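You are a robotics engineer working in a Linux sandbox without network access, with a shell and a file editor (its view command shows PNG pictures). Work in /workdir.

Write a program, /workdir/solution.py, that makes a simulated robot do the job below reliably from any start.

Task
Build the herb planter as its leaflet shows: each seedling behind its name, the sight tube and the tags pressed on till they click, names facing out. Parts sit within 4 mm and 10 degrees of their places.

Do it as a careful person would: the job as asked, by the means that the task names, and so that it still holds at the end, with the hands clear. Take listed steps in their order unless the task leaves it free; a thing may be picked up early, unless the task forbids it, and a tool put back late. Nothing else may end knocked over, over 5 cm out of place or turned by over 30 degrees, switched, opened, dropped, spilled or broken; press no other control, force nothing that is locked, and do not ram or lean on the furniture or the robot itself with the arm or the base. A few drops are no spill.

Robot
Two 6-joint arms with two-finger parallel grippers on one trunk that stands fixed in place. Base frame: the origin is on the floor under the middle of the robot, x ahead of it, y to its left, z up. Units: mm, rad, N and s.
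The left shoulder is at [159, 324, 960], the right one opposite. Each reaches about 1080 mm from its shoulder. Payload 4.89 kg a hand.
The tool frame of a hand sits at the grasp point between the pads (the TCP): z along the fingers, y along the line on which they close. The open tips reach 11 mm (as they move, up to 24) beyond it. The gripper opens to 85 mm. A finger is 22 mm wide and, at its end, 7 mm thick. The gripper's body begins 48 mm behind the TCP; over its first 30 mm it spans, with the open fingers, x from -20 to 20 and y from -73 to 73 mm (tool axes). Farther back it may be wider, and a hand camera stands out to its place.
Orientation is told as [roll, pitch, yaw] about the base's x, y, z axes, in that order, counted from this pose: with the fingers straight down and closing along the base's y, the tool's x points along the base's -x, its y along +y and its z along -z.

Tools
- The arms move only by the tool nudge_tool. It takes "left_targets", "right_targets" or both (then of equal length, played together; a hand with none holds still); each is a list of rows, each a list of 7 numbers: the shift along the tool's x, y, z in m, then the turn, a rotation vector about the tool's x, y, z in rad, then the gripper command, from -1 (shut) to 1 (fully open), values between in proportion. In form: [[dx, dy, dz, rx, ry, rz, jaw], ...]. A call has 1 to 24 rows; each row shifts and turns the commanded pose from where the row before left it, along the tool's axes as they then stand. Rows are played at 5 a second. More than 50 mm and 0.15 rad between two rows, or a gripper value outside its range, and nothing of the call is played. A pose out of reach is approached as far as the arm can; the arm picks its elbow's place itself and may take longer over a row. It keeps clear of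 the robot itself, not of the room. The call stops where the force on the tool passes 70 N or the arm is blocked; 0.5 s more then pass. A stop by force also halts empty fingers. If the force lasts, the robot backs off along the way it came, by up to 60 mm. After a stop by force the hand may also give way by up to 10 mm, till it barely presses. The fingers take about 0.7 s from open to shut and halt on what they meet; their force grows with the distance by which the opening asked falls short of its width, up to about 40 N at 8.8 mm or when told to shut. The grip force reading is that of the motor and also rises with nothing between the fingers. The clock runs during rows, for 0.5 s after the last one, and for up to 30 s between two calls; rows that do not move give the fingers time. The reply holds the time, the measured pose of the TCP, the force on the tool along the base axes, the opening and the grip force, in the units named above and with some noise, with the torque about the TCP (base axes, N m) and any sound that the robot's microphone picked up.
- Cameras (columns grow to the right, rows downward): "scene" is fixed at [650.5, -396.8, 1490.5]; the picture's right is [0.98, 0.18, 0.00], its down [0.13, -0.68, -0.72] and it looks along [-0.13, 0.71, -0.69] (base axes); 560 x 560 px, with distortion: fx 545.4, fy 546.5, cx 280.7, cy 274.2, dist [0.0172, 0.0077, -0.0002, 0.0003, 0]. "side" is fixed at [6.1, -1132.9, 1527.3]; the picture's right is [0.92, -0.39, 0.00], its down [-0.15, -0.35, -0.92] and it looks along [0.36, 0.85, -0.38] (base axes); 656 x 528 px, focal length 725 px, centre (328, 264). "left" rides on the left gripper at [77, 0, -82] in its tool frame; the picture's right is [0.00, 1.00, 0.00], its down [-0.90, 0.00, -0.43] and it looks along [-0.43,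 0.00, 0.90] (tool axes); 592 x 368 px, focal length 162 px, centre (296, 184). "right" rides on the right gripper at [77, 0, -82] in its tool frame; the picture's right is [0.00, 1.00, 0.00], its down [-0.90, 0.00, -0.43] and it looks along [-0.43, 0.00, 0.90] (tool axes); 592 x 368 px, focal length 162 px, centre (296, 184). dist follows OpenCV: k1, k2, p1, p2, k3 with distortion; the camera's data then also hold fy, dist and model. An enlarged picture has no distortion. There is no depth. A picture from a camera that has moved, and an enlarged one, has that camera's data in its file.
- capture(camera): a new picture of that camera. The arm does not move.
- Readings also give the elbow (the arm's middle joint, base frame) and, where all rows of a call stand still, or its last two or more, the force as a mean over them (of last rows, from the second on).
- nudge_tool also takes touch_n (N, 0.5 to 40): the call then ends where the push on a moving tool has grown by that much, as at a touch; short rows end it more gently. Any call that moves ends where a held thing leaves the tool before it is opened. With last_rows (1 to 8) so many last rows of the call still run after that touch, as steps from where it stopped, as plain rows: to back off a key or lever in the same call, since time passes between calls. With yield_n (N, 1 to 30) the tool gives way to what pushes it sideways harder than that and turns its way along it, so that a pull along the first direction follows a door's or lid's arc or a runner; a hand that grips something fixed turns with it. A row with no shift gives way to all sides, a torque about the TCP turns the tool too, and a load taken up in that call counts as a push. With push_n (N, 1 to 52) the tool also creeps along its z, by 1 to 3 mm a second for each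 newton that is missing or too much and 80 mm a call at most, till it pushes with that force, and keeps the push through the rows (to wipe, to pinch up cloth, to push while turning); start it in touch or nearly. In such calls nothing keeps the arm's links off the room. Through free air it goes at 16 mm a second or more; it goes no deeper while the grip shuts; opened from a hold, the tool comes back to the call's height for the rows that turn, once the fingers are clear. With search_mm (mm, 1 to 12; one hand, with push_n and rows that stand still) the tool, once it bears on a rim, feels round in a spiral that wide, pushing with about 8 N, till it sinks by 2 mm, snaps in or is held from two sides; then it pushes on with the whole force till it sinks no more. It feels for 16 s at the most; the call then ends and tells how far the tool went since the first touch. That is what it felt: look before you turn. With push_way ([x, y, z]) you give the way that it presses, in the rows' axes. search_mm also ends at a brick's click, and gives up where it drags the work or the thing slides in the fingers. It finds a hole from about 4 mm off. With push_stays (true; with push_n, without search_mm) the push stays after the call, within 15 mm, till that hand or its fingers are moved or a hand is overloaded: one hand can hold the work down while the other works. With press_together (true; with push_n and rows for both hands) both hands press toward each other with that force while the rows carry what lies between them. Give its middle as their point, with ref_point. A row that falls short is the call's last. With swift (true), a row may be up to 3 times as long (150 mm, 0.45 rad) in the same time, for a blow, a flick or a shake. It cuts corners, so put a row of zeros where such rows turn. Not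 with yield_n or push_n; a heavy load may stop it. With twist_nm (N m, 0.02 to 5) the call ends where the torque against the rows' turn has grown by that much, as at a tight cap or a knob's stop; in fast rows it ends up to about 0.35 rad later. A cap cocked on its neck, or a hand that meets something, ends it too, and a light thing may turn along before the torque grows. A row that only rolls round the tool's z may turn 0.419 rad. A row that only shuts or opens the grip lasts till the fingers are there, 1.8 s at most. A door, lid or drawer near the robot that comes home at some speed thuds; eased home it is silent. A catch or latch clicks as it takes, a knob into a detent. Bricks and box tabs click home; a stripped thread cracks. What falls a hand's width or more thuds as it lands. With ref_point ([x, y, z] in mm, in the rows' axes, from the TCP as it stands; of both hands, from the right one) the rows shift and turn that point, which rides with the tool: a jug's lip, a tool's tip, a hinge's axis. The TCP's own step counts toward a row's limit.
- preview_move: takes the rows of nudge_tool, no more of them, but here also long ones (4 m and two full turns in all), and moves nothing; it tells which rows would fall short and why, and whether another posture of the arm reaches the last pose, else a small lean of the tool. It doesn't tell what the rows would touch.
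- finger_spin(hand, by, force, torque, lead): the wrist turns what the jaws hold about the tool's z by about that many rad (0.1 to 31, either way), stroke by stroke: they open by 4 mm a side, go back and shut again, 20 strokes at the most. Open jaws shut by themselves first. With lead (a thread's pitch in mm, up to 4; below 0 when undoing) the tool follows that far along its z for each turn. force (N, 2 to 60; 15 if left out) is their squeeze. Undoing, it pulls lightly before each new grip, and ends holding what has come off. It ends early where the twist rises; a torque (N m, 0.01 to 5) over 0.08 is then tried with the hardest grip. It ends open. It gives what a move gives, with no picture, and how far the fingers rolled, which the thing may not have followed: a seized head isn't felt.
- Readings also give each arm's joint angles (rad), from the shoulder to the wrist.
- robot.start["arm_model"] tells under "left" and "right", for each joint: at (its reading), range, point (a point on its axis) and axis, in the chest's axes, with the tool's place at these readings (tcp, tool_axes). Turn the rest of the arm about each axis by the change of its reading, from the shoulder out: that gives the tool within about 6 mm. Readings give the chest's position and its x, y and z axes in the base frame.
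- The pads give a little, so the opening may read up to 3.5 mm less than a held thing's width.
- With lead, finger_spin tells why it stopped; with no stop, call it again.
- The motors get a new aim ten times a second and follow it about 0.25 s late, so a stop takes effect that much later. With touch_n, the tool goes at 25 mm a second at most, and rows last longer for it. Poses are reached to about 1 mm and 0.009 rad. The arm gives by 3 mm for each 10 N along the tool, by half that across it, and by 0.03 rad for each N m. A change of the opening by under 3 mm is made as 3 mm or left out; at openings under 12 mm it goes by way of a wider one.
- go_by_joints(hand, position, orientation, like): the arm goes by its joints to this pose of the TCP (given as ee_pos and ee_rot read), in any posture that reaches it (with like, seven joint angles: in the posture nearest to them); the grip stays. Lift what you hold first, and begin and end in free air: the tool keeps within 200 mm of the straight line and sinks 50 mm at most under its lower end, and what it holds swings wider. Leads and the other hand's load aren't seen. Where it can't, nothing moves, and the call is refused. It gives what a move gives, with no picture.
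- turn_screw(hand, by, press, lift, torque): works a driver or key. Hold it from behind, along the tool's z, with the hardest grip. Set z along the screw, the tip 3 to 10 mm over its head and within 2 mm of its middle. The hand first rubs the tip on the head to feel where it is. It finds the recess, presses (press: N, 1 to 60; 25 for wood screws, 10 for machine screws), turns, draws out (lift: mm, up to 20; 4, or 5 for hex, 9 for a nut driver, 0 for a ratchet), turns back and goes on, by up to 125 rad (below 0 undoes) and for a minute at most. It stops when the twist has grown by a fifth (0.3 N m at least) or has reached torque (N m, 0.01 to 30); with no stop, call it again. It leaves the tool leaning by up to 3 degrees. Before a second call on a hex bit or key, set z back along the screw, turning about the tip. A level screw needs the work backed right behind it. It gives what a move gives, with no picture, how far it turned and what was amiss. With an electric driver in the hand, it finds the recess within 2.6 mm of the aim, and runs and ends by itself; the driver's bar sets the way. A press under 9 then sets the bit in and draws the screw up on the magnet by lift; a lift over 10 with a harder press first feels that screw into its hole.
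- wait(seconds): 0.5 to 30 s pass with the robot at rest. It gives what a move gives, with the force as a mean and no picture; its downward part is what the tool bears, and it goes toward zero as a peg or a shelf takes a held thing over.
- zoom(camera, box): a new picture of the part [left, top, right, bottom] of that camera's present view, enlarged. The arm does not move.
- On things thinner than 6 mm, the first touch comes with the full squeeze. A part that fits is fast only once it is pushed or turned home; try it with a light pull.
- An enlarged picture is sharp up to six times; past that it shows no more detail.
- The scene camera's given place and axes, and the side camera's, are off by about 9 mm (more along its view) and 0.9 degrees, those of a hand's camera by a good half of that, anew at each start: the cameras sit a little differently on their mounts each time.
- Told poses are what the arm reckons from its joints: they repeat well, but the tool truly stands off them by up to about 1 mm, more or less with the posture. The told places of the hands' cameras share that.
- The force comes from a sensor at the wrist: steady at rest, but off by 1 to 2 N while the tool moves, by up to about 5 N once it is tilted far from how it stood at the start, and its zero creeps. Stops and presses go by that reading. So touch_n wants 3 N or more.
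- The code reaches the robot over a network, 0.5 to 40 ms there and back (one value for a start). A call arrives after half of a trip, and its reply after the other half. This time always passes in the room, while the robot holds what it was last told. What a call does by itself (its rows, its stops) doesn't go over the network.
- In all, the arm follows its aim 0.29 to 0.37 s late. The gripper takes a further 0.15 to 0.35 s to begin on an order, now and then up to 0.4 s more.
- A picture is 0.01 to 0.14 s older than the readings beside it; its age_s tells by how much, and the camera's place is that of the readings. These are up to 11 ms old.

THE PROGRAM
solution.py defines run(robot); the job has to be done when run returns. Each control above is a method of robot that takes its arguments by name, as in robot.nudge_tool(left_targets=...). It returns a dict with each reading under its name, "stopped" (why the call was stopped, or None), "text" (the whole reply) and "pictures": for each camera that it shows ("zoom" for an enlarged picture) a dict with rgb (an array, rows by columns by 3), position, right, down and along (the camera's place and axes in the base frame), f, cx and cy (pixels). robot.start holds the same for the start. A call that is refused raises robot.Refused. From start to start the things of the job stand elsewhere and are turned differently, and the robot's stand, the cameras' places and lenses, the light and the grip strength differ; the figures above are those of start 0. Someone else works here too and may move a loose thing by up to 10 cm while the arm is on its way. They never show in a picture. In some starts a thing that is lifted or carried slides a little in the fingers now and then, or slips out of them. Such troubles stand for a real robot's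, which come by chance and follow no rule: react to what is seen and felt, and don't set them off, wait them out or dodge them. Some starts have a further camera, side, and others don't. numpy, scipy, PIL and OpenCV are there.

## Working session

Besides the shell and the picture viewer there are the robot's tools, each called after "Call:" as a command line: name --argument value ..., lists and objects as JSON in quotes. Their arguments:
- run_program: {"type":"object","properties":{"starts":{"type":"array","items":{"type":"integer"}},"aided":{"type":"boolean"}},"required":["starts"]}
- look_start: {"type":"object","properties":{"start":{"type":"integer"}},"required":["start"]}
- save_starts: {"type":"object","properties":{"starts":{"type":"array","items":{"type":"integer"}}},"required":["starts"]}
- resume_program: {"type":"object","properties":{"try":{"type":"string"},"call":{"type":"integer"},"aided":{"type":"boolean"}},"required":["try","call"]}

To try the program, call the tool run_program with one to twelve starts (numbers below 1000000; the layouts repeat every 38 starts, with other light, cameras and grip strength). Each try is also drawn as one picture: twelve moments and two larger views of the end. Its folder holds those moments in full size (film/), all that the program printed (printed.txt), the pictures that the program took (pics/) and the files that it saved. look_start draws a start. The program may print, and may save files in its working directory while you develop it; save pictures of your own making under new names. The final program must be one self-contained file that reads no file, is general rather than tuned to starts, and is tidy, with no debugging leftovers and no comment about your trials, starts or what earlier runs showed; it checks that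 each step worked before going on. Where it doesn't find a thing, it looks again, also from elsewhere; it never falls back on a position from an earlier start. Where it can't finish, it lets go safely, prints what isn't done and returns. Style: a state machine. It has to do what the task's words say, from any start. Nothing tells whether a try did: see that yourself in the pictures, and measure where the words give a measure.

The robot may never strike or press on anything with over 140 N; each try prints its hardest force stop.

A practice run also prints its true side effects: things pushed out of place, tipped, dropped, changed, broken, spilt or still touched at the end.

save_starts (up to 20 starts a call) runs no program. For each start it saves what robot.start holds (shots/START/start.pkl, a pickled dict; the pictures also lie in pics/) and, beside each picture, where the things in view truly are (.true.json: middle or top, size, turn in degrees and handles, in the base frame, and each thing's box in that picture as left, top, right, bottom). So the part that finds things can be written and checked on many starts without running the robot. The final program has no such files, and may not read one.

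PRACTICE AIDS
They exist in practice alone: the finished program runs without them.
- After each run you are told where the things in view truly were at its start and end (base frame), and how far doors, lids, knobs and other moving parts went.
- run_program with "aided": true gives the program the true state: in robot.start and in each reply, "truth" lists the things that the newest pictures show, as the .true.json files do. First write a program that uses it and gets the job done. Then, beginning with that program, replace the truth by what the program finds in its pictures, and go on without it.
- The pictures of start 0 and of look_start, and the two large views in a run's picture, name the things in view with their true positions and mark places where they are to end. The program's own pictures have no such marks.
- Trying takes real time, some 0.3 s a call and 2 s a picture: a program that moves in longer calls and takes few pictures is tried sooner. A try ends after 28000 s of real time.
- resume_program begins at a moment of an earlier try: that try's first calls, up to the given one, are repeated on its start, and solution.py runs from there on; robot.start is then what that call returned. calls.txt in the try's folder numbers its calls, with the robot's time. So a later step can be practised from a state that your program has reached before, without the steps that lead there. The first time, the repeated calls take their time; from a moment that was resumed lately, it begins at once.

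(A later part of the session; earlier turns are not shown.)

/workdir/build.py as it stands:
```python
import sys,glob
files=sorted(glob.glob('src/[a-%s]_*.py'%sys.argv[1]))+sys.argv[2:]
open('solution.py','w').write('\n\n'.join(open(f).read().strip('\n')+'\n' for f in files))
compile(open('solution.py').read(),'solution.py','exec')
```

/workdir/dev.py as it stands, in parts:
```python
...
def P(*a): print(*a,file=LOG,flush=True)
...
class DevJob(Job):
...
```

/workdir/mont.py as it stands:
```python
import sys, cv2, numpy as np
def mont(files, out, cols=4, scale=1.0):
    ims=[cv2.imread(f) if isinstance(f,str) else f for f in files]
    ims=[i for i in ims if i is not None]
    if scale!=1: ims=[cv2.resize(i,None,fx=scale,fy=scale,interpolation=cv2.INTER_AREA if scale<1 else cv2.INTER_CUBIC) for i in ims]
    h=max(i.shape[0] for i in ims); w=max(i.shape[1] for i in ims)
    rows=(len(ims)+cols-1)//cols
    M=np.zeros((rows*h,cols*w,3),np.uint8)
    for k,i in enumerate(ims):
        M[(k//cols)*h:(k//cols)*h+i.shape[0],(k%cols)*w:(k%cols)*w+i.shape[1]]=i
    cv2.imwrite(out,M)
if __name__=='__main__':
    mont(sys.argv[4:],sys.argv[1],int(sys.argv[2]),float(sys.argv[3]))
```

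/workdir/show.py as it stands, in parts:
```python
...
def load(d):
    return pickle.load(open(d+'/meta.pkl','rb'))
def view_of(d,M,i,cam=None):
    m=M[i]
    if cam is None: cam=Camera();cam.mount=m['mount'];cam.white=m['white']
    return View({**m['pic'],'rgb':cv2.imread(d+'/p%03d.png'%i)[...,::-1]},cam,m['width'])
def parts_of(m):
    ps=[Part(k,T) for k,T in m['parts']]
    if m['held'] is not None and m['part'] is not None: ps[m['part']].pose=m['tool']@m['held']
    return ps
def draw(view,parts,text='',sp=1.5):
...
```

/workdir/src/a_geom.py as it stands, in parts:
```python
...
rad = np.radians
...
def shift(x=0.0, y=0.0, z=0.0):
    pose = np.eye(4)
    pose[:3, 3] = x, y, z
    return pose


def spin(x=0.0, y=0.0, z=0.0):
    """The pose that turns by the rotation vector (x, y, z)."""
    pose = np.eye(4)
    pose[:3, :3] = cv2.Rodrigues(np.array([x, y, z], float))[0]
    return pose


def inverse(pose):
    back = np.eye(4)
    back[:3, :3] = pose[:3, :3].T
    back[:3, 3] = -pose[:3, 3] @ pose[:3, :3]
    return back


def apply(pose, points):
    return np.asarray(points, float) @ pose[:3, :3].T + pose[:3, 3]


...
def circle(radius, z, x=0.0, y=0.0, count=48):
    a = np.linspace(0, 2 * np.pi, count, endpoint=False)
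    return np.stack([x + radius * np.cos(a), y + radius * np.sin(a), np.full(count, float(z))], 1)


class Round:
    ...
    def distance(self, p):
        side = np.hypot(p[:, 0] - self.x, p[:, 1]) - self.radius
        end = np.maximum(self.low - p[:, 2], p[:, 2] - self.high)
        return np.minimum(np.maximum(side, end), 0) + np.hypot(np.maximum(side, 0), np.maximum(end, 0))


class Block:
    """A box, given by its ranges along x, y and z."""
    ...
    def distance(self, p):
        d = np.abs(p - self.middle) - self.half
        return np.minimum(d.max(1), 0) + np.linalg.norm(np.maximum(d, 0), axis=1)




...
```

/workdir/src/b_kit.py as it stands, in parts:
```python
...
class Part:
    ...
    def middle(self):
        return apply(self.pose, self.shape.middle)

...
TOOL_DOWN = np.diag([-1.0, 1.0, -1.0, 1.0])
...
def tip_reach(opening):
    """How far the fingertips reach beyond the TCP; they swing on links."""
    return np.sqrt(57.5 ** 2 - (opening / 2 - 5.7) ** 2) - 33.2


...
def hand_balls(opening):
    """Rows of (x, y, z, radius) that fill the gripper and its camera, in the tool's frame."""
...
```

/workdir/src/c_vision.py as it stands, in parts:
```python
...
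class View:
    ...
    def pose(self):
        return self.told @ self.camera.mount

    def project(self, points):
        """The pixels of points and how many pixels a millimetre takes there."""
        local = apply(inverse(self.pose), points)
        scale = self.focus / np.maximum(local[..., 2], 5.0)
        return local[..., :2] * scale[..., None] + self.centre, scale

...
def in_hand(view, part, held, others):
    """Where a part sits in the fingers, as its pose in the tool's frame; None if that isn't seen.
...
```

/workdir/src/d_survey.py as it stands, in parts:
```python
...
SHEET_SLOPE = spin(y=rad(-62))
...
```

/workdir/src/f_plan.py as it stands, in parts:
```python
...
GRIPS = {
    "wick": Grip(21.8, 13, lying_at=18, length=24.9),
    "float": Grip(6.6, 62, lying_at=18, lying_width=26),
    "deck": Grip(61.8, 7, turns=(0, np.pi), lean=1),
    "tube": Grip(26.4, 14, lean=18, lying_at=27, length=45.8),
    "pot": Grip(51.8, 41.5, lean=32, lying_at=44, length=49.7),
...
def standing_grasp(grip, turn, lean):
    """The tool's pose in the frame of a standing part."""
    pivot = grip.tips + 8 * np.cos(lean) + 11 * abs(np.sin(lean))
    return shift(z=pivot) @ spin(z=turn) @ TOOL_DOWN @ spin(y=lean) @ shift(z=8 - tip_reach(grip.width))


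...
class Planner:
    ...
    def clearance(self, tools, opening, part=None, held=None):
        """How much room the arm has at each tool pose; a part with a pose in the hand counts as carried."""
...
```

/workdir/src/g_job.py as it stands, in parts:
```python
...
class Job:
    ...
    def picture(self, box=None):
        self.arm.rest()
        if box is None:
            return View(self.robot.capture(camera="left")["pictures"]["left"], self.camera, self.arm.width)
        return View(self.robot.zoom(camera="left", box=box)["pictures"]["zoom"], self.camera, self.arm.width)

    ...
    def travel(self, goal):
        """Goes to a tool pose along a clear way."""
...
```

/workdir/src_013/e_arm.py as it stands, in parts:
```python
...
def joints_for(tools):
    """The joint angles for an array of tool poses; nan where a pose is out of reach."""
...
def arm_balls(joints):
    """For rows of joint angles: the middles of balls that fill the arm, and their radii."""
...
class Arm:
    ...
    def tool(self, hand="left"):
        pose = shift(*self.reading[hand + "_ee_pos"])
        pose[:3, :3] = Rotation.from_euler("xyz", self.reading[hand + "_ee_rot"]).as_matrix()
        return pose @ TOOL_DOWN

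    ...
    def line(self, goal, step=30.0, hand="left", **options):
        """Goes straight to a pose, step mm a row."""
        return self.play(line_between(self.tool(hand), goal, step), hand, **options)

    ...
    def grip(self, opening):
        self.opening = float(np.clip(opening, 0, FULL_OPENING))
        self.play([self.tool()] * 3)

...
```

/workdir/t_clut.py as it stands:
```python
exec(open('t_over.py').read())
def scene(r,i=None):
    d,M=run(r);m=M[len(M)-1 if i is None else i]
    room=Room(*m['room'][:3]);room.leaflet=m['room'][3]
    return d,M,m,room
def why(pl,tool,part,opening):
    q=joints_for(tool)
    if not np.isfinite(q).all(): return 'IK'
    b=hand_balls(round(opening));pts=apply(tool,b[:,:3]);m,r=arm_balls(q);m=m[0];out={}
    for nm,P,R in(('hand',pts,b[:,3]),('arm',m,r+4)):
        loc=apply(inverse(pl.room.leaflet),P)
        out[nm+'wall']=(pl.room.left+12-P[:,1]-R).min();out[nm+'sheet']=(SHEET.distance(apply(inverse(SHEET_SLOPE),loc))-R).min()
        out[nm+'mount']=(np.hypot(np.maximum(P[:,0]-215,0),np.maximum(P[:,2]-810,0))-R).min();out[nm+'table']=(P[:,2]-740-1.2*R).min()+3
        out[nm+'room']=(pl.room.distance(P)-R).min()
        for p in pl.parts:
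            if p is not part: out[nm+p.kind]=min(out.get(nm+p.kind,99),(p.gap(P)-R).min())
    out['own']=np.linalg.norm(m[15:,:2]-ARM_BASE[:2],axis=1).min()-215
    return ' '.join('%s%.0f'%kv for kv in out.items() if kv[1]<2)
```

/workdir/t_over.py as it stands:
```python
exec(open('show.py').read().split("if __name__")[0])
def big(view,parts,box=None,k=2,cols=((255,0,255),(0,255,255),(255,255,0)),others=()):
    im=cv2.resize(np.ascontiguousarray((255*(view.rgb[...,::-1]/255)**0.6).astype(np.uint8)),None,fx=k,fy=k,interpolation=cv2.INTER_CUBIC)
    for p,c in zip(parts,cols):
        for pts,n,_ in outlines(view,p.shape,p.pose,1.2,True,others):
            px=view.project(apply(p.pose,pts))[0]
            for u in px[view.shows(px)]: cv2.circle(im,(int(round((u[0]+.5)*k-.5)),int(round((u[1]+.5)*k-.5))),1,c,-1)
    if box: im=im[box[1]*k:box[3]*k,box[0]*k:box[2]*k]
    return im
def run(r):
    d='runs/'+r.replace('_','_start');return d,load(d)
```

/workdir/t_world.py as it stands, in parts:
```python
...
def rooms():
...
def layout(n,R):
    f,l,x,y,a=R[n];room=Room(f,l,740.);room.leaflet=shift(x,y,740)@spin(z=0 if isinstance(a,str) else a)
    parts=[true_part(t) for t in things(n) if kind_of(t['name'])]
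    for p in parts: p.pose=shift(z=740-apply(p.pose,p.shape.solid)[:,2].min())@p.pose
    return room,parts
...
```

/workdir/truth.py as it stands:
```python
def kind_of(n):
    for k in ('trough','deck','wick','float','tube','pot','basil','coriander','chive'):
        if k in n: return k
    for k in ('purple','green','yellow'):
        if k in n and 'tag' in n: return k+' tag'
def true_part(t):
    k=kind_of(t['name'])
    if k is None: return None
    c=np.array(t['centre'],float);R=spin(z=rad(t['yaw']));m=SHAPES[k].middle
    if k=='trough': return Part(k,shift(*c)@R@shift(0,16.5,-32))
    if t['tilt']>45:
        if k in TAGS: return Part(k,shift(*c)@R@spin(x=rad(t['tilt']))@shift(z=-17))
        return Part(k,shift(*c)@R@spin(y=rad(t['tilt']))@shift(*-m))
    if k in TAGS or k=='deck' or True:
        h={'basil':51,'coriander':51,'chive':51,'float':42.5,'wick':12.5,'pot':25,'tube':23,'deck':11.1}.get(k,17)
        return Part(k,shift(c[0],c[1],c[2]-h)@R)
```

```bash
cd /workdir && cut -c1-220 runs/014_start19/log.txt
```

```text
** 88 s found 16 parts
  room 441.0 682.0 740.8 [853.9 307.9] 0.7 mount [-2.7  0.7 -4.3] [-0.14 -0.43  0.56] missing []
  plan #70 wick [504. 543.] final tilt 0>0 open 44 merit 8.0
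     p12 track wick 0.97 moved [0.1 0.1 0. ] err [ 0.8 -0.9  0.3]
     p13 track wick 0.89 moved [-0.1 -0.2 -0. ] err [ 0.7 -1.1  0.3]
     #83 {} the held thing left the tool []  F [-0.7, 0.3, 0.8] w 29.2
** 135 s setback in grasp: the fingers closed to 29 mm
  plan #122 wick [504. 543.] final tilt 0>0 open 44 merit 8.0
     p20 track wick 0.96 moved [-0.1  0.2  0. ] err [ 0.2 -1.1  0.3]
     p21 track wick 0.98 moved [ 0. -0.  0.] err [ 0.2 -1.1  0.3]
     p22 in_hand 0.94 d [-3.2 -0.2  2.8] [ 0.  -0.1  0. ] y-0.2 w19.1 err [ 4.1 -0.  -3.5]
     p23 in_hand 0.84 d [-0.  -0.  -0.1] [-0.  -0.1  0. ] y-0.2 w19.1 err [ 3.2  0.3 -3.1]
     p24 track trough 0.81 moved [-0.6  0.1 -0. ] err [-1.  -2.4  0.8] a0.8
     #151 {'touch_n': 4} TOUCH [] off [ 0.6  0.  14.1] F [-0.8, 0.0, 1.1] w 19.1
     #152 {'push_n': 10, 'search_mm': 3} the held thing left the tool ['the left tool went since the first touch: [-0.1, -0.2, -1.0]'] off [ 0.3  0.1 12.8] F [-0.7, 0.2, 1.0] w 19.1
** 232 s setback in insert: the wick didn't go home
     p25 in_hand NONE 0.28 err [11.6  9.8 48.7]
** 242 s setback in carry: the wick isn't seen in the fingers
  plan #201 wick [687. 495.] final tilt 0>0 open 44 merit 8.0
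     p32 track wick 0.92 moved [0.2 0.4 0. ] err [ 0.7 -1.3  0.3]
     p33 track wick 0.96 moved [ 0.1 -0.1 -0. ] err [ 0.8 -1.4  0.3]
     p34 in_hand 0.89 d [-0.8 -0.5  0.2] [ 0.  -0.1  0. ] y-0.5 w20.2 err [ 1.  -1.6 -0.5]
     p35 in_hand 0.83 d [0.  0.1 0.1] [0. 0. 0.] y-0.3 w20.2 err [ 1.  -1.5 -1.1]
     p36 track trough 0.79 moved [0.1 0.1 0. ] err [-0.6 -2.3  0.8] a0.7
     #230 {'touch_n': 4} TOUCH [] off [ 0.4 -0.  17.8] F [-0.5, -0.1, 0.3] w 20.2
     #231 {'push_n': 10, 'search_mm': 3}  [] off [ 0.9 -0.  -0.8] F [0.2, 0.4, 8.4] w 19.4
     p37 track wick 0.28 moved [0. 0. 0.] err [11.7 10.3  4. ]
** 353 s setback in release: the wick isn't seen in its place
** 353 s not done: wick, wick, wick, float, deck, tube, pot, pot, pot, basil, coriander, chive, purple tag, green tag, yellow tag
```

```bash
cd /workdir && python3 show.py 014_19 21 22 23 24 34 35 36 37 33 cols=3 scale=0.9
```

```text
(no output)
```

View /workdir/v/a.png

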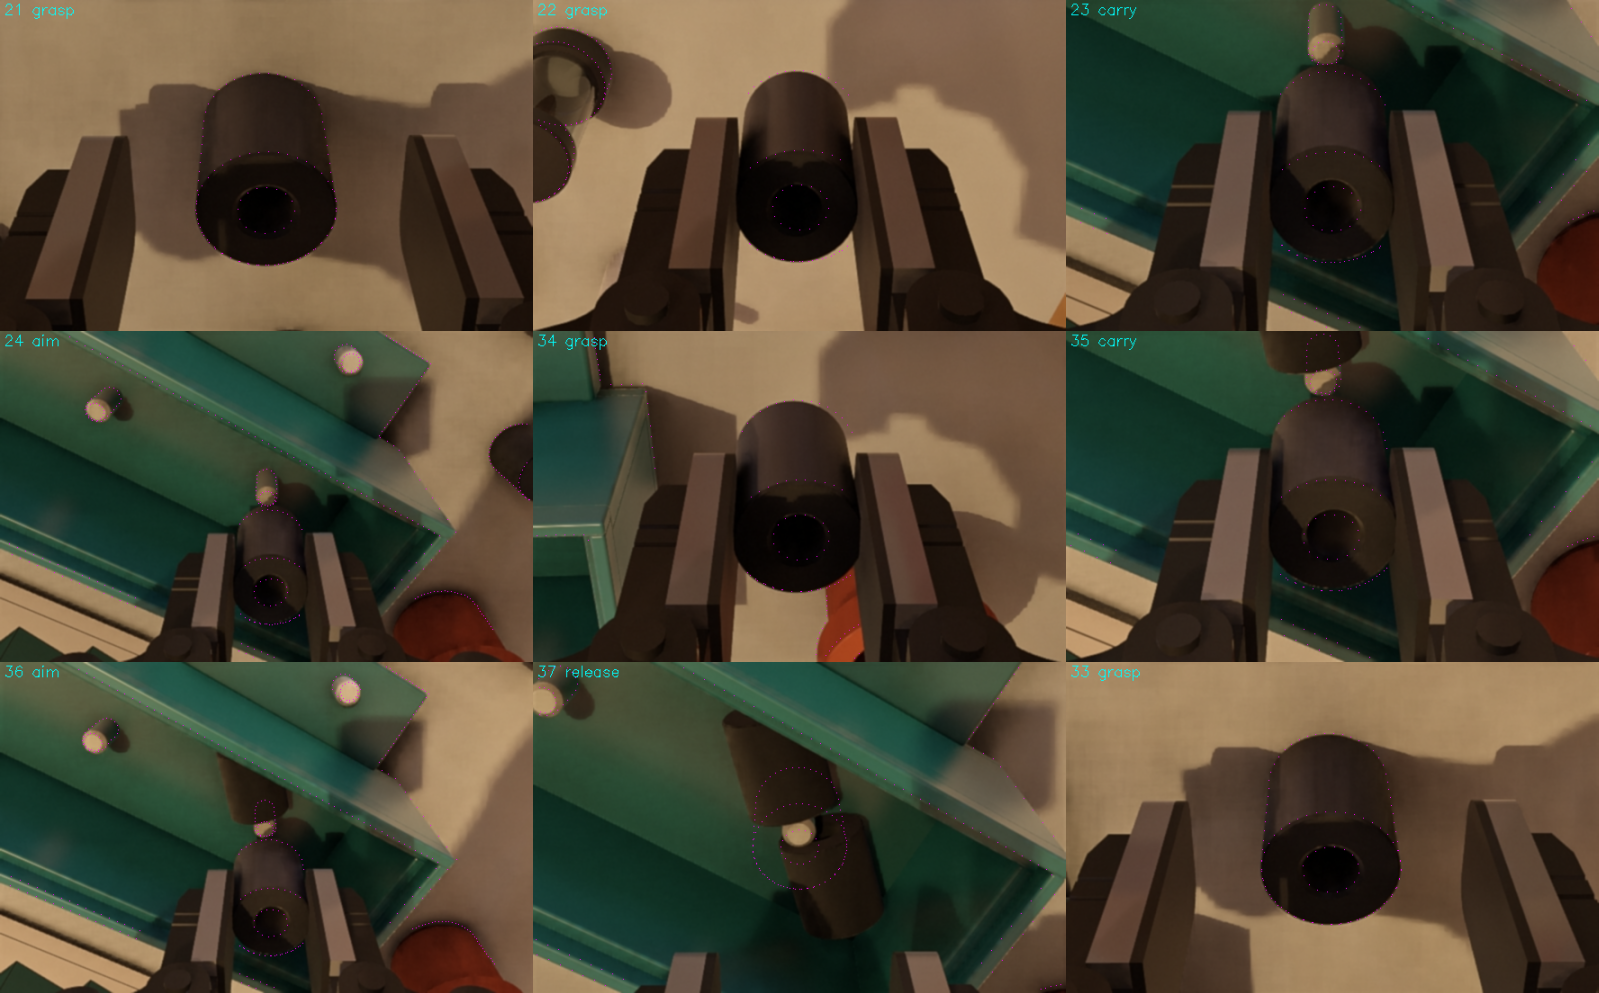

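```bash
cd /workdir && cat > t1.py <<'E'
exec(open('t_over.py').read())
ims=[]
for r,i in(('014_19',22),('014_19',34),('014_6',27),('014_6',29)):
    d,M=run(r);m=M[i];ps=parts_of(m);v=view_of(d,M,i);p=ps[m['part']]
    L=[p]
    if m['held'] is not None:
        h=in_hand(v,p,m['held'],ps);L.append(Part('wick',v.tool@h))
    ims.append(big(v,L,(146,20,446,330),k=2))
mont(ims,'v/a.png',4,0.7)
E
python3 t1.py; cat t_slip.py; python3 t_slip.py 014 | head -40
```

```text
exec(open('show.py').read().split("if __name__")[0])
n=0
for d in sorted(glob.glob('runs/%s*'%(sys.argv[1] if len(sys.argv)>1 else '01'))):
    try: M=load(d)
    except Exception: continue
    prev=None
    for i,m in enumerate(M):
        if m['part'] is None or m['state'] not in('grasp','carry','aim'): prev=None;continue
        k=m['parts'][m['part']][0];est=parts_of(m)[m['part']]
        c=[t for t in m['truth'] if kind_of(t['name'])==k]
        if not c: continue
        t=min(c,key=lambda t:np.linalg.norm(np.array(t['centre'])-est.middle));loc=apply(inverse(m['tool']),t['centre'])
        if m['held'] is None: prev=None;continue
        n+=1
        if prev is not None and np.abs(loc-prev[0]).max()>2: print(d[5:],i,k,m['state'],(loc-prev[0]).round(1),'tilt',prev[1],t['tilt'],'w',m['width'])
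        prev=(loc,t['tilt'])
print(n)
014_start13 99 purple tag carry [-3.5  0.1  0.1] tilt 109 2 w 49.9
014_start13 116 yellow tag carry [-2.7 -0.2  0.7] tilt 108 1 w 49.9
014_start13 124 yellow tag carry [ 0.2 -2.4 -0.7] tilt 1 1 w 49.9
014_start19 25 wick carry [12.  -3.4 51.8] tilt 1 90 w 19.1
014_start6 27 wick carry [ 2.  18.2 49.5] tilt 1 90 w 19.0
014_start6 39 deck carry [0.2 0.5 2.7] tilt 0 3 w 61.5
014_start6 101 purple tag carry [-1.3  0.3  3.9] tilt 0 0 w 50.0
433
```

View /workdir/v/a.png

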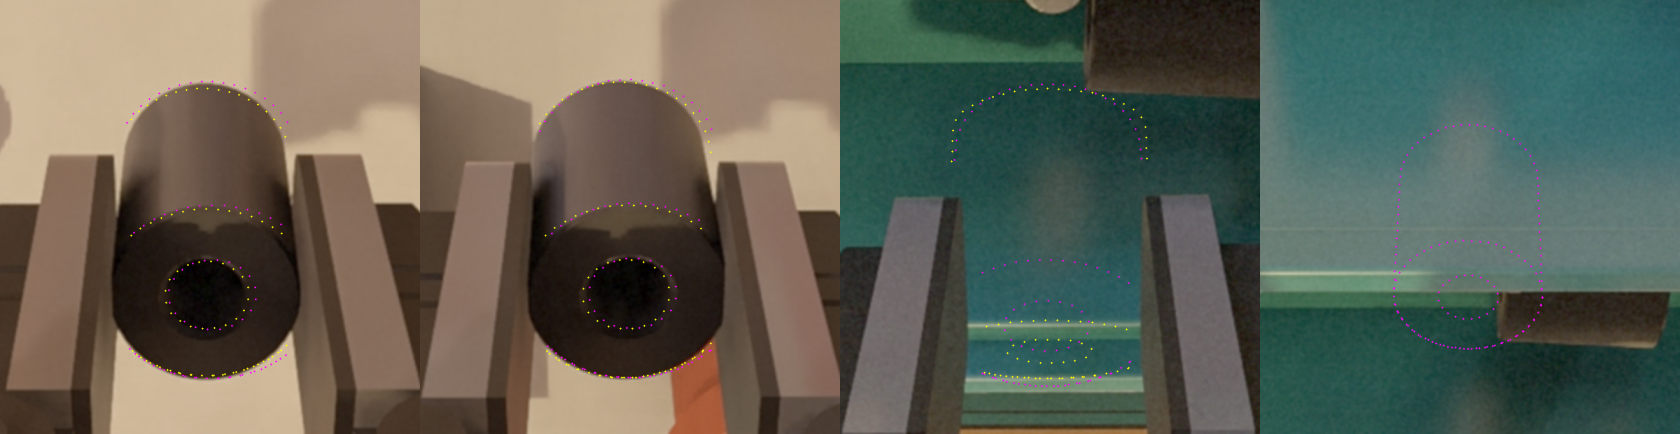

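```bash
cd /workdir && sed -n '/chive is in place/,$p' runs/014_start7/log.txt | cut -c1-150 | head -5; sed -n '/chive is in place/,$p' runs/014_start1/log.txt | cut -c1-150 | head -9; sed -n '/purple tag is in place/,$p' runs/014_start6/log.txt | cut -c1-150 | head -5;  sed -n '/green tag is in place/,$p' runs/014_start13/log.txt | cut -c1-150 | head -24; python3 - <<'E'
import json,glob,collections
C=collections.Counter()
for f in glob.glob('/workdir/shots/*/pics/*.true.json'):
    j=json.load(open(f))
    for t in j['things']: C[t['name']]+=1
print(C, j.keys())
E
grep -rl "leaflet\|sheet" runs/*/printed.txt | head
```

```text
** 661 s the chive is in place
  plan #467 purple tag [489. 120.] stage tilt 45>63 open 71 merit 4.7
     p84 track purple tag 0.79 moved [ 0.7  0.4 -0. ] err [1.2 0.2 0.7] a1.0
     p85 track purple tag 0.18 moved [0. 0. 0.] err [1.2 0.2 0.7] a1.0
** 678 s setback in grasp: the purple tag isn't between the fingers
** 840 s the chive is in place
  plan #593 purple tag [482. 127.] stage tilt 58>50 open 71 merit 5.2
     p104 track purple tag 0.94 moved [0.2 0.3 0. ] err [0.7 0.3 0.5] a1.3
     p105 track purple tag 0.97 moved [-0.1  0.1  0. ] err [0.6 0.4 0.5] a1.2
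     p106 in_hand 0.88 d [ 0.7  0.1 -0.4] [-0. -0. -0.] y0.1 w50.5 err [-0.3  0.1 -0.1] a1.6
     p107 in_hand 0.99 d [-0.  0. -0.] [ 0. -0. -0.] y0.1 w50.5 err [-0.2  0.5 -0.6] a3.8
     #617 {'touch_n': 3} TOUCH [] off [-0.6 -0.   0.7] F [-3.7, -1.2, 3.5] w 50.5
  plan #619 purple tag [546. 149.] final tilt 16>16 open 71 merit 3.9
     p108 track purple tag 0.98 moved [-0.2 -0.9 -0. ] err [-0.2  0.1  0.4] a0.3
** 844 s the purple tag is in place
  plan #598 green tag [705.  60.] final tilt 16>16 open 62 merit -4.0
** 844 s setback in approach: no clear way
** 848 s setback in search: no clear way
** 853 s setback in search: no clear way
** 936 s the green tag is in place
  plan #645 yellow tag [418. 222.] stage tilt 58>50 open 71 merit 5.7
     p113 track yellow tag 0.99 moved [ 0.7 -0.3  0. ] err [ 0.4 -0.8 -0.5] a1.0
     p114 track yellow tag 0.92 moved [ 0.1 -0.3  0. ] err [ 0.5 -1.2 -0.5] a1.0
     p115 in_hand 0.85 d [ 0.7  0.2 -0.5] [-0.  -0.1  0. ] y0.2 w49.9 err [ 0.6 -1.8 -0.7] a0.0
     p116 in_hand 0.78 d [0.2 0.  0.2] [-0.  0. -0.] y0.2 w49.9 err [-1.4 -1.5 -0.8] a1.3
     #669 {'touch_n': 3} TOUCH [] off [0.4 0.6 0.7] F [2.6, 2.6, -3.7] w 49.9
  plan #671 yellow tag [453. 229.] final tilt 8>8 open 71 merit 6.6
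     p117 track yellow tag 0.75 moved [2.2 1.3 0. ] err [ 0.2 -0.7 -0.7] a0.6
     lettering (np.float64(1.0), 0.0)
     p118 track yellow tag 0.92 moved [-0.1  0.   0. ] err [ 0.1 -0.7 -0.7] a0.5
     p119 in_hand 0.93 d [-0.8  0.   0.1] [ 0.   0.2 -0. ] y0.0 w49.9 err [ 0.8 -0.8 -2. ] a0.6
     p120 in_hand NONE -0.15 err [-0.5 -0.8 -2.5] a0.2
** 1008 s setback in carry: the yellow tag isn't seen in the fingers
     #702 {'touch_n': 3} TOUCH [] off [ 1.1 -0.2 -0.3] F [0.3, 0.9, 0.9] w 49.9
  plan #704 yellow tag [455. 230.] final tilt 8>8 open 71 merit 6.7
     p121 track yellow tag 0.74 moved [ 0.3 -0.4  0. ] err [ 0.3 -0.  -0.7] a0.3
     lettering (np.float64(1.0), 0.0)
     p122 track yellow tag 0.90 moved [ 0.1 -0.2  0. ] err [ 0.4 -0.2 -0.7] a0.4
     p123 in_hand 0.92 d [ 0.1  0.6 -0.8] [-0.  -0.1  0. ] y0.6 w49.9 err [ 0.1 -0.8 -0.4] a0.4
     p124 in_hand NONE -0.15 err [-0.1 -2.1 -0.9] a0.2
** 1058 s setback in carry: the yellow tag isn't seen in the fingers
     #735 {'touch_n': 3} TOUCH [] off [0.5 0.2 0.9] F [0.0, 1.4, 0.6] w 49.9
  plan #737 yellow tag [455. 230.] final tilt 8>8 open 71 merit 6.7
Counter({'felt wick': 456, 'herb pot': 456, 'planter trough': 152, 'planter deck': 152, 'basil seedling': 152, 'coriander seedling': 152, 'chive seedling': 152, 'water float': 152, 'purple name tag': 152, 'green name tag': 152, 'yellow name tag': 152, 'sight tube': 152}) dict_keys(['time_s', 'things'])
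```

```bash
cd /workdir && cat > t1.py <<'E'
exec(open('t_over.py').read())
ims=[]
for r,i in(('014_7',84),('014_7',85),('014_31',85),('014_31',86),('014_31',87),('014_31',92),('014_13',118),('014_13',119),('014_13',120)):
    d,M=run(r);m=M[i];ps=parts_of(m);v=view_of(d,M,i);p=ps[m['part']]
    ims.append(draw(v,ps,'%s %d'%(r,i),0.7))
mont(ims,'v/a.png',3,0.9)
E
python3 t1.py
```

```text
(no output)
```

View /workdir/v/a.png

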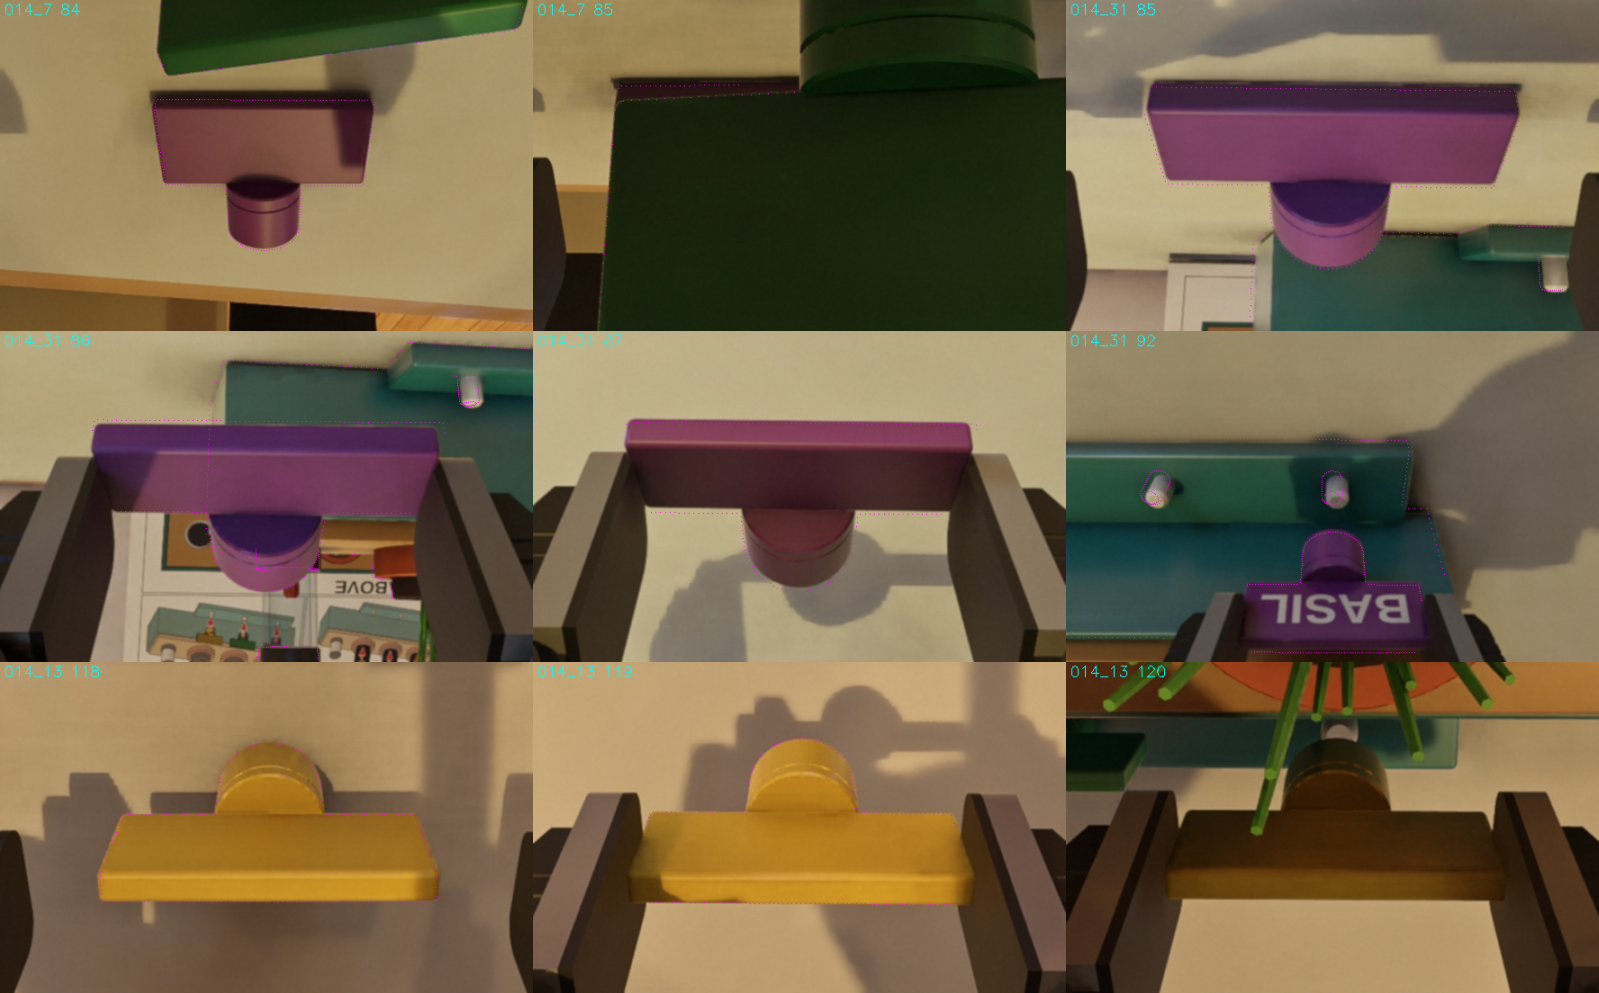

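View /workdir/runs/014_start35/film.png

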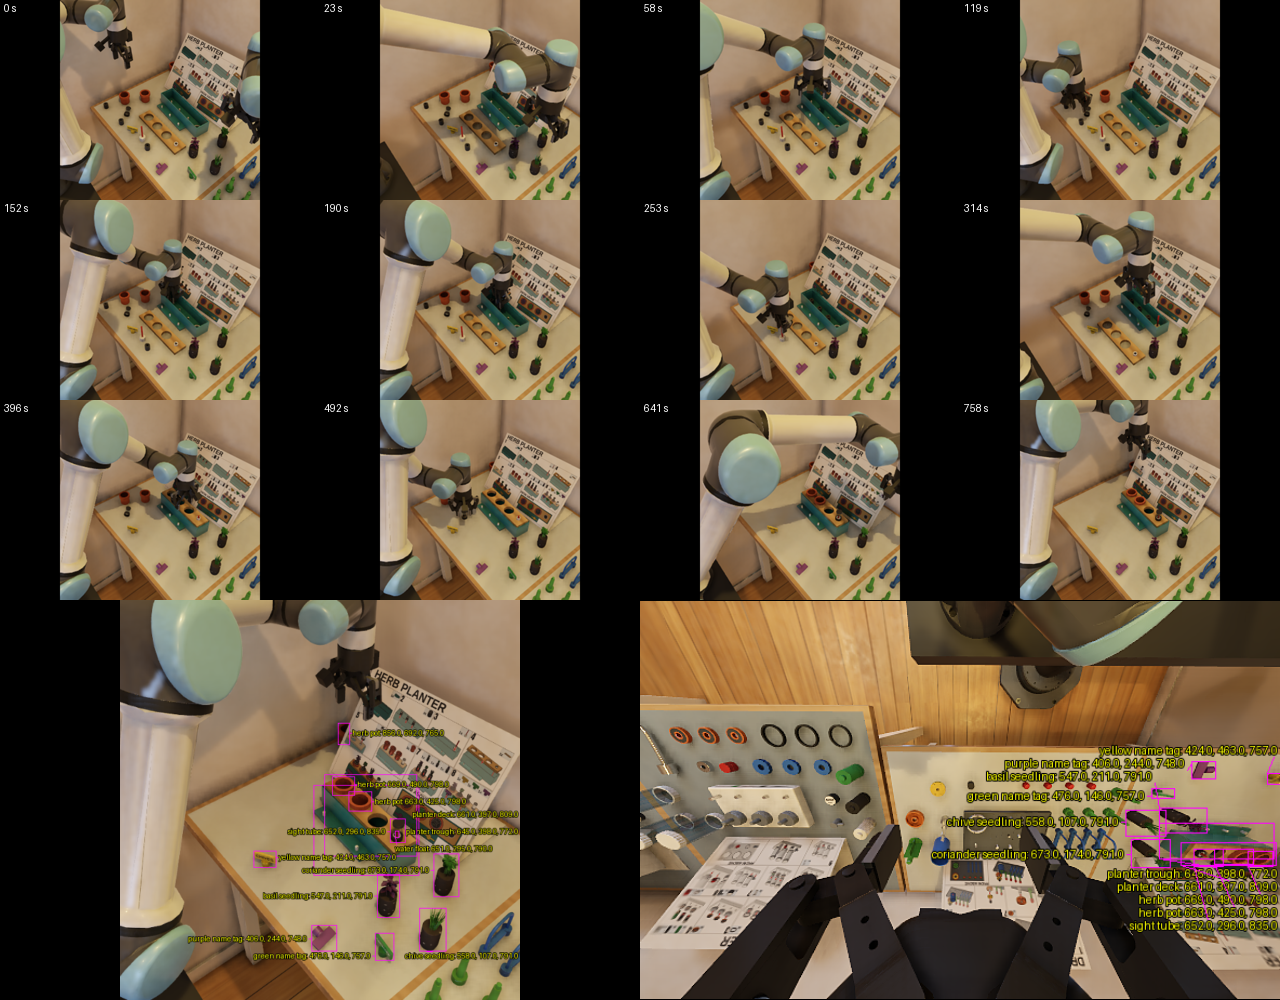

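```bash
cd /workdir && cat > t1.py <<'E'
exec(open('t_over.py').read())
ims=[]
for r,i in(('014_35',1),('014_35',6),('014_35',5),('014_34',6),('014_34',4),('014_33',6)):
    d,M=run(r);m=M[i];v=view_of(d,M,i);ims.append(np.ascontiguousarray(v.rgb[...,::-1].astype(np.uint8)))
mont(ims,'v/a.png',3,0.9)
E
python3 t1.py; python3 -c "
import pickle;print(list(pickle.load(open('runs/014_start35/snap.pkl','rb'))))"
```

```text
[67, 100, 133, 166, 199, 247, 280, 305, 311, 336, 370, 403, 436, 475, 514, 553]
```

View /workdir/v/a.png

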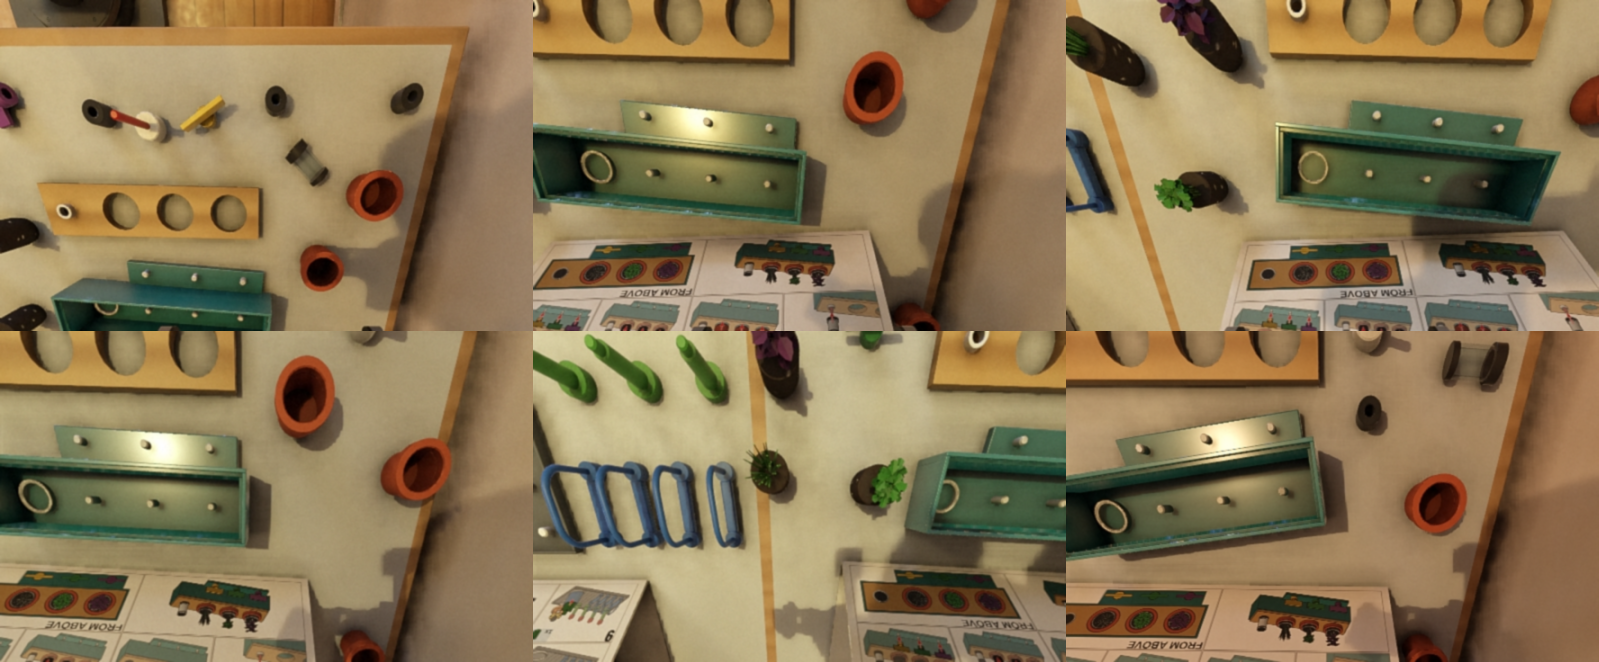

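```bash
cd /workdir && cat > probe3.py <<'E'
def _probe(s):
    L=s.room.leaflet;arm=s.arm;arm.grip(85)
    for x,y,h,yaw,t in((330,190,260,2.9,0.0),(300,170,200,0.35,-0.75)):
        T=shift(s.room.front+x,s.room.left-y,740+h)@spin(z=yaw)@TOOL_DOWN@spin(y=t)
        P('clear',s.planner.clearance(T[None],85))
        try: s.travel(T);s.picture()
        except Setback as e: P(e)
    arm.grip(0)
    spot=apply(L@SHEET_SLOPE,(170,60,0));P('spot',spot)
    T=shift(*spot)@shift(-30)@TOOL_DOWN@spin(y=-0.7)@shift(z=-24)
    s.travel(T);s.picture()
    P(arm.line(shift(50)@T,2,touch_n=6),arm.tool()[:3,3]-T[:3,3],arm.reading['left_contact_force'])
    P(arm.line(shift(8)@arm.tool(),1,touch_n=12),arm.tool()[:3,3]-T[:3,3],arm.reading['left_contact_force'])
    arm.line(T,10);s.picture()
_probe.__name__='choose';DevJob.choose=_probe
E
echo "014_start35 436" > resume.txt; python3 build.py g truth.py dev.py probe3.py
```

```text
(no output)
```

Call:
resume_program --try "014_start35" --call 436 --aided true

```text
start 35: the program ran to its end; ended at 650 s after 25 calls; force stops 0; side effects: none; picture: runs/015_start35/film.png
truly, at the start (base frame, mm): planter trough middle [645.0, 398.0, 772.0], turned -95.0 degrees; planter deck middle [523.0, 387.0, 751.0], turned -91.0 degrees; felt wick middle [422.0, 351.0, 753.0], turned 81.0 degrees; herb pot middle [588.0, 596.0, 765.0], turned 36.0 degrees; basil seedling middle [547.0, 211.0, 791.0], turned -101.0 degrees; felt wick middle [411.0, 538.0, 753.0], turned -96.0 degrees; herb pot middle [502.0, 648.0, 765.0], turned -167.0 degrees; coriander seedling middle [673.0, 174.0, 791.0], turned 146.0 degrees; felt wick middle [409.0, 674.0, 753.0], turned 64.0 degrees; herb pot middle [856.0, 692.0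, 765.0], turned 138.0 degrees; chive seedling middle [558.0, 107.0, 791.0], turned 135.0 degrees; water float middle [433.0, 402.0, 783.0], turned 140.0 degrees; purple name tag middle [406.0, 244.0, 748.0], turned 9.0 degrees; green name tag middle [476.0, 146.0, 757.0], turned -99.0 degrees; yellow name tag middle [424.0, 463.0, 757.0], turned -59.0 degrees; sight tube middle [469.0, 575.0, 753.0], turned 47.0 degrees
truly, at the end (base frame, mm): planter trough middle [645.0, 398.0, 772.0], turned -95.0 degrees; planter deck middle [661.0, 397.0, 809.0], turned -95.0 degrees; felt wick middle [664.0, 425.0, 760.0], turned 49.0 degrees; herb pot middle [669.0, 490.0, 798.0], turned 31.0 degrees; basil seedling middle [547.0, 211.0, 791.0], turned -101.0 degrees; felt wick middle [670.0, 490.0, 760.0], turned -88.0 degrees; herb pot middle [663.0, 425.0, 798.0], turned 172.0 degrees; coriander seedling middle [673.0, 174.0, 791.0], turned 146.0 degrees; felt wick middle [657.0, 359.0, 760.0], turned 26.0 degrees; herb pot middle [856.0, 692.0, 765.0], turned 138.0 degrees; chive seedling middle [558.0, 107.0, 791.0], turned 135.0 degrees; water float middle [651.0, 295.0, 790.0], turned 136.0 degrees; purple name tag middle [406.0, 244.0, 748.0], turned 9.0 degrees; green name tag middle [476.0, 146.0, 757.0], turned -99.0 degrees; yellow name tag middle [424.0, 463.0, 757.0], turned -59.0 degrees; sight tube middle [652.0, 296.0, 835.0], turned 148.0 degrees
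done 8 real 30 cpu 1
```

```bash
cd /workdir && cut -c1-200 runs/015_start35/log.txt; cat > t1.py <<'E'
exec(open('t_over.py').read())
ims=[];d,M=run('015_35')
for i in range(len(M)):
    m=M[i];v=view_of(d,M,i);im=cv2.resize(np.ascontiguousarray(v.rgb[...,::-1].astype(np.uint8)),None,fx=1.4,fy=1.4)
    px=(v.project(apply(m['room'][3]@SHEET_SLOPE,[(0,210,0),(297,210,0),(297,-210,0),(0,-210,0)]))[0]+.5)*1.4-.5
    for u in px: cv2.circle(im,tuple(np.clip(u,-999,2999).round().astype(int)),2,(255,0,255),-1)
    ims.append(im)
mont(ims,'v/a.png',2,1)
E
python3 t1.py
```

```text
clear [25.]
clear [25.]
spot [811.68200299 471.76853814 890.29299072]
     #457 {'touch_n': 6} TOUCH []  F [-1.2, -0.7, -0.3] w 0.0
stopped in row 19 (left hand): the force on the tool changed by as much as was asked; the commanded pose now lies on the row's line, as far along as the tool got [33.5792215  -0.46853814 -0.64920321] 
None [41.5792215  -0.26853814 -0.04920321] [-3.1, -1.1, 1.6]
```

View /workdir/v/a.png

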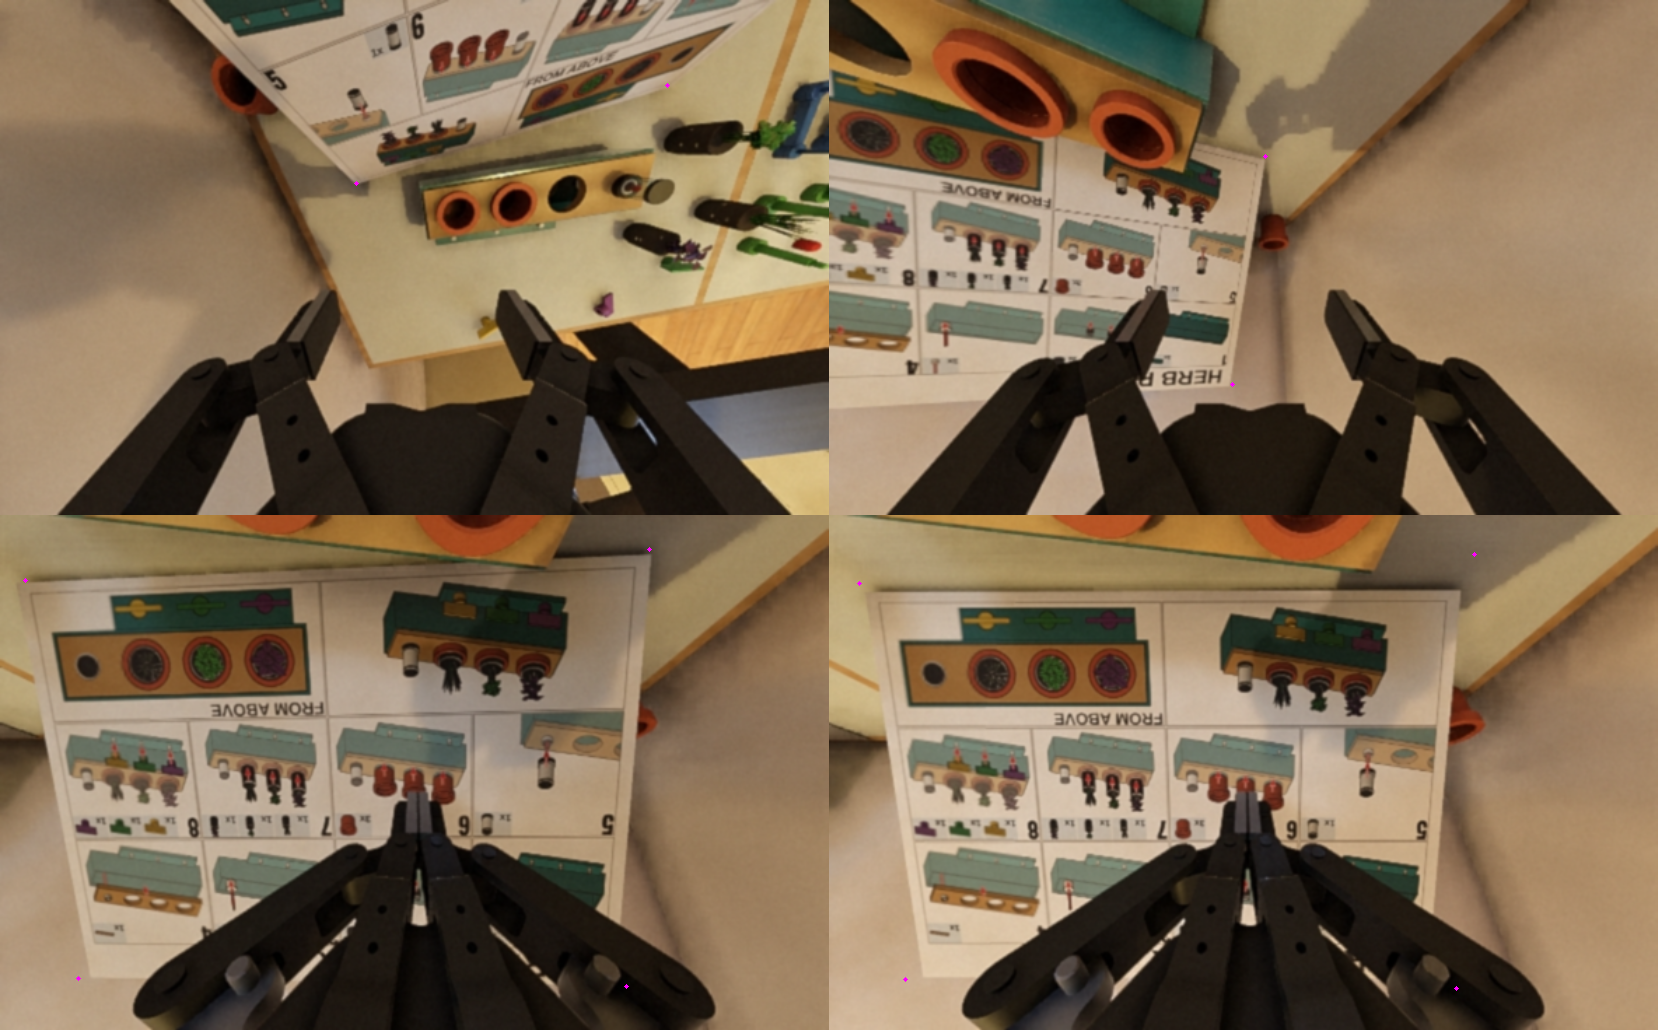

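```bash
cd /workdir && cat > t_corner.py <<'E'
exec(open('t_world.py').read().split("if __name__")[0])
from scipy.optimize import differential_evolution
R=rooms();SH=Block(None,(0,297),(-210,210),(-4,0))
def true_clear(room,tools,opening,detail=False):
    q=joints_for(tools);ok=np.isfinite(q[:,0]);q=np.nan_to_num(q)
    b=hand_balls(round(opening));P=b[:,:3]@tools[:,:3,:3].transpose(0,2,1)+tools[:,None,:3,3];m,r=arm_balls(q);r=r.copy();r[11]=68;r[12:]=41
    P=np.concatenate([P,m],1);r=np.r_[b[:,3],r];F=P.reshape(-1,3)
    sheet=(SH.distance(apply(inverse(room.leaflet@SHEET_SLOPE),F)).reshape(len(P),-1)-r).min(1)
    wall=(room.left+16-P[...,1]-r).min(1);table=(P[...,2]-740-r).min(1)
    if detail: return sheet,wall,table
    return np.where(ok,np.minimum(np.minimum(sheet,wall-6),np.where(table>3,99,table-30)),-99)
def tools_for(p,kind,turn,lean,skew,shiftl=0):
    out=[]
    for t,l,s in zip(turn,lean,skew):
        if kind=='outer': w=51.8;T=shift(*p)@shift(z=45)@spin(z=t)@spin(x=s)@TOOL_DOWN@spin(y=l)@shift(-7*np.sign(l),0,4-tip_reach(w))
        elif kind=='std': w=51.8;T=shift(*p)@standing_grasp(GRIPS['pot'],t,l)
        else: w=8;T=shift(*p)@shift(z=42)@spin(z=t)@shift(y=(1 if kind=='wall+' else -1)*21)@spin(x=s)@TOOL_DOWN@spin(y=l)@shift(9*np.sign(l),0,2-tip_reach(w))
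        out.append(T)
    return np.array(out),w
if __name__=='__main__':
  for n in (35,2,33,34,14,15,8,36,9):
    room,parts=layout(n,R);p=max([q for q in parts if q.kind=='pot'],key=lambda q:q.middle[0]);s='%2d'%n
    for kind,sk in(('std',0),('outer',0),('outer',25),('outer',45),('wall+',0),('wall-',0),('wall+',20),('wall-',20)):
        def f(x):
            T,w=tools_for(p.pose[:3,3],kind,x[0],x[1],x[2]);return -true_clear(room,T,w+9)
        r=differential_evolution(f,[(-np.pi,np.pi),(-1.35,1.35),(-rad(sk)-1e-6,rad(sk)+1e-6)],vectorized=True,updating='deferred',popsize=30,maxiter=40,seed=1,polish=False)
        s+=' | %s%d %.0f (%d %d %d)'%(kind,sk,-r.fun,*np.degrees(r.x))
    print(s,flush=True)
E
time python3 t_corner.py
```

```text
Traceback (most recent call last):
  File "/workdir/t_corner.py", line 1, in <module>
    exec(open('t_world.py').read().split("if __name__")[0])
    ~~~~^^^^^^^^^^^^^^^^^^^^^^^^^^^^^^^^^^^^^^^^^^^^^^^^^^^
  File "<string>", line 11
    exec(open('t_plan.py').read().split('
                                        ^
SyntaxError: unterminated string literal (detected at line 11)

real	0m0.045s
user	0m0.044s
sys	0m0.000s
```

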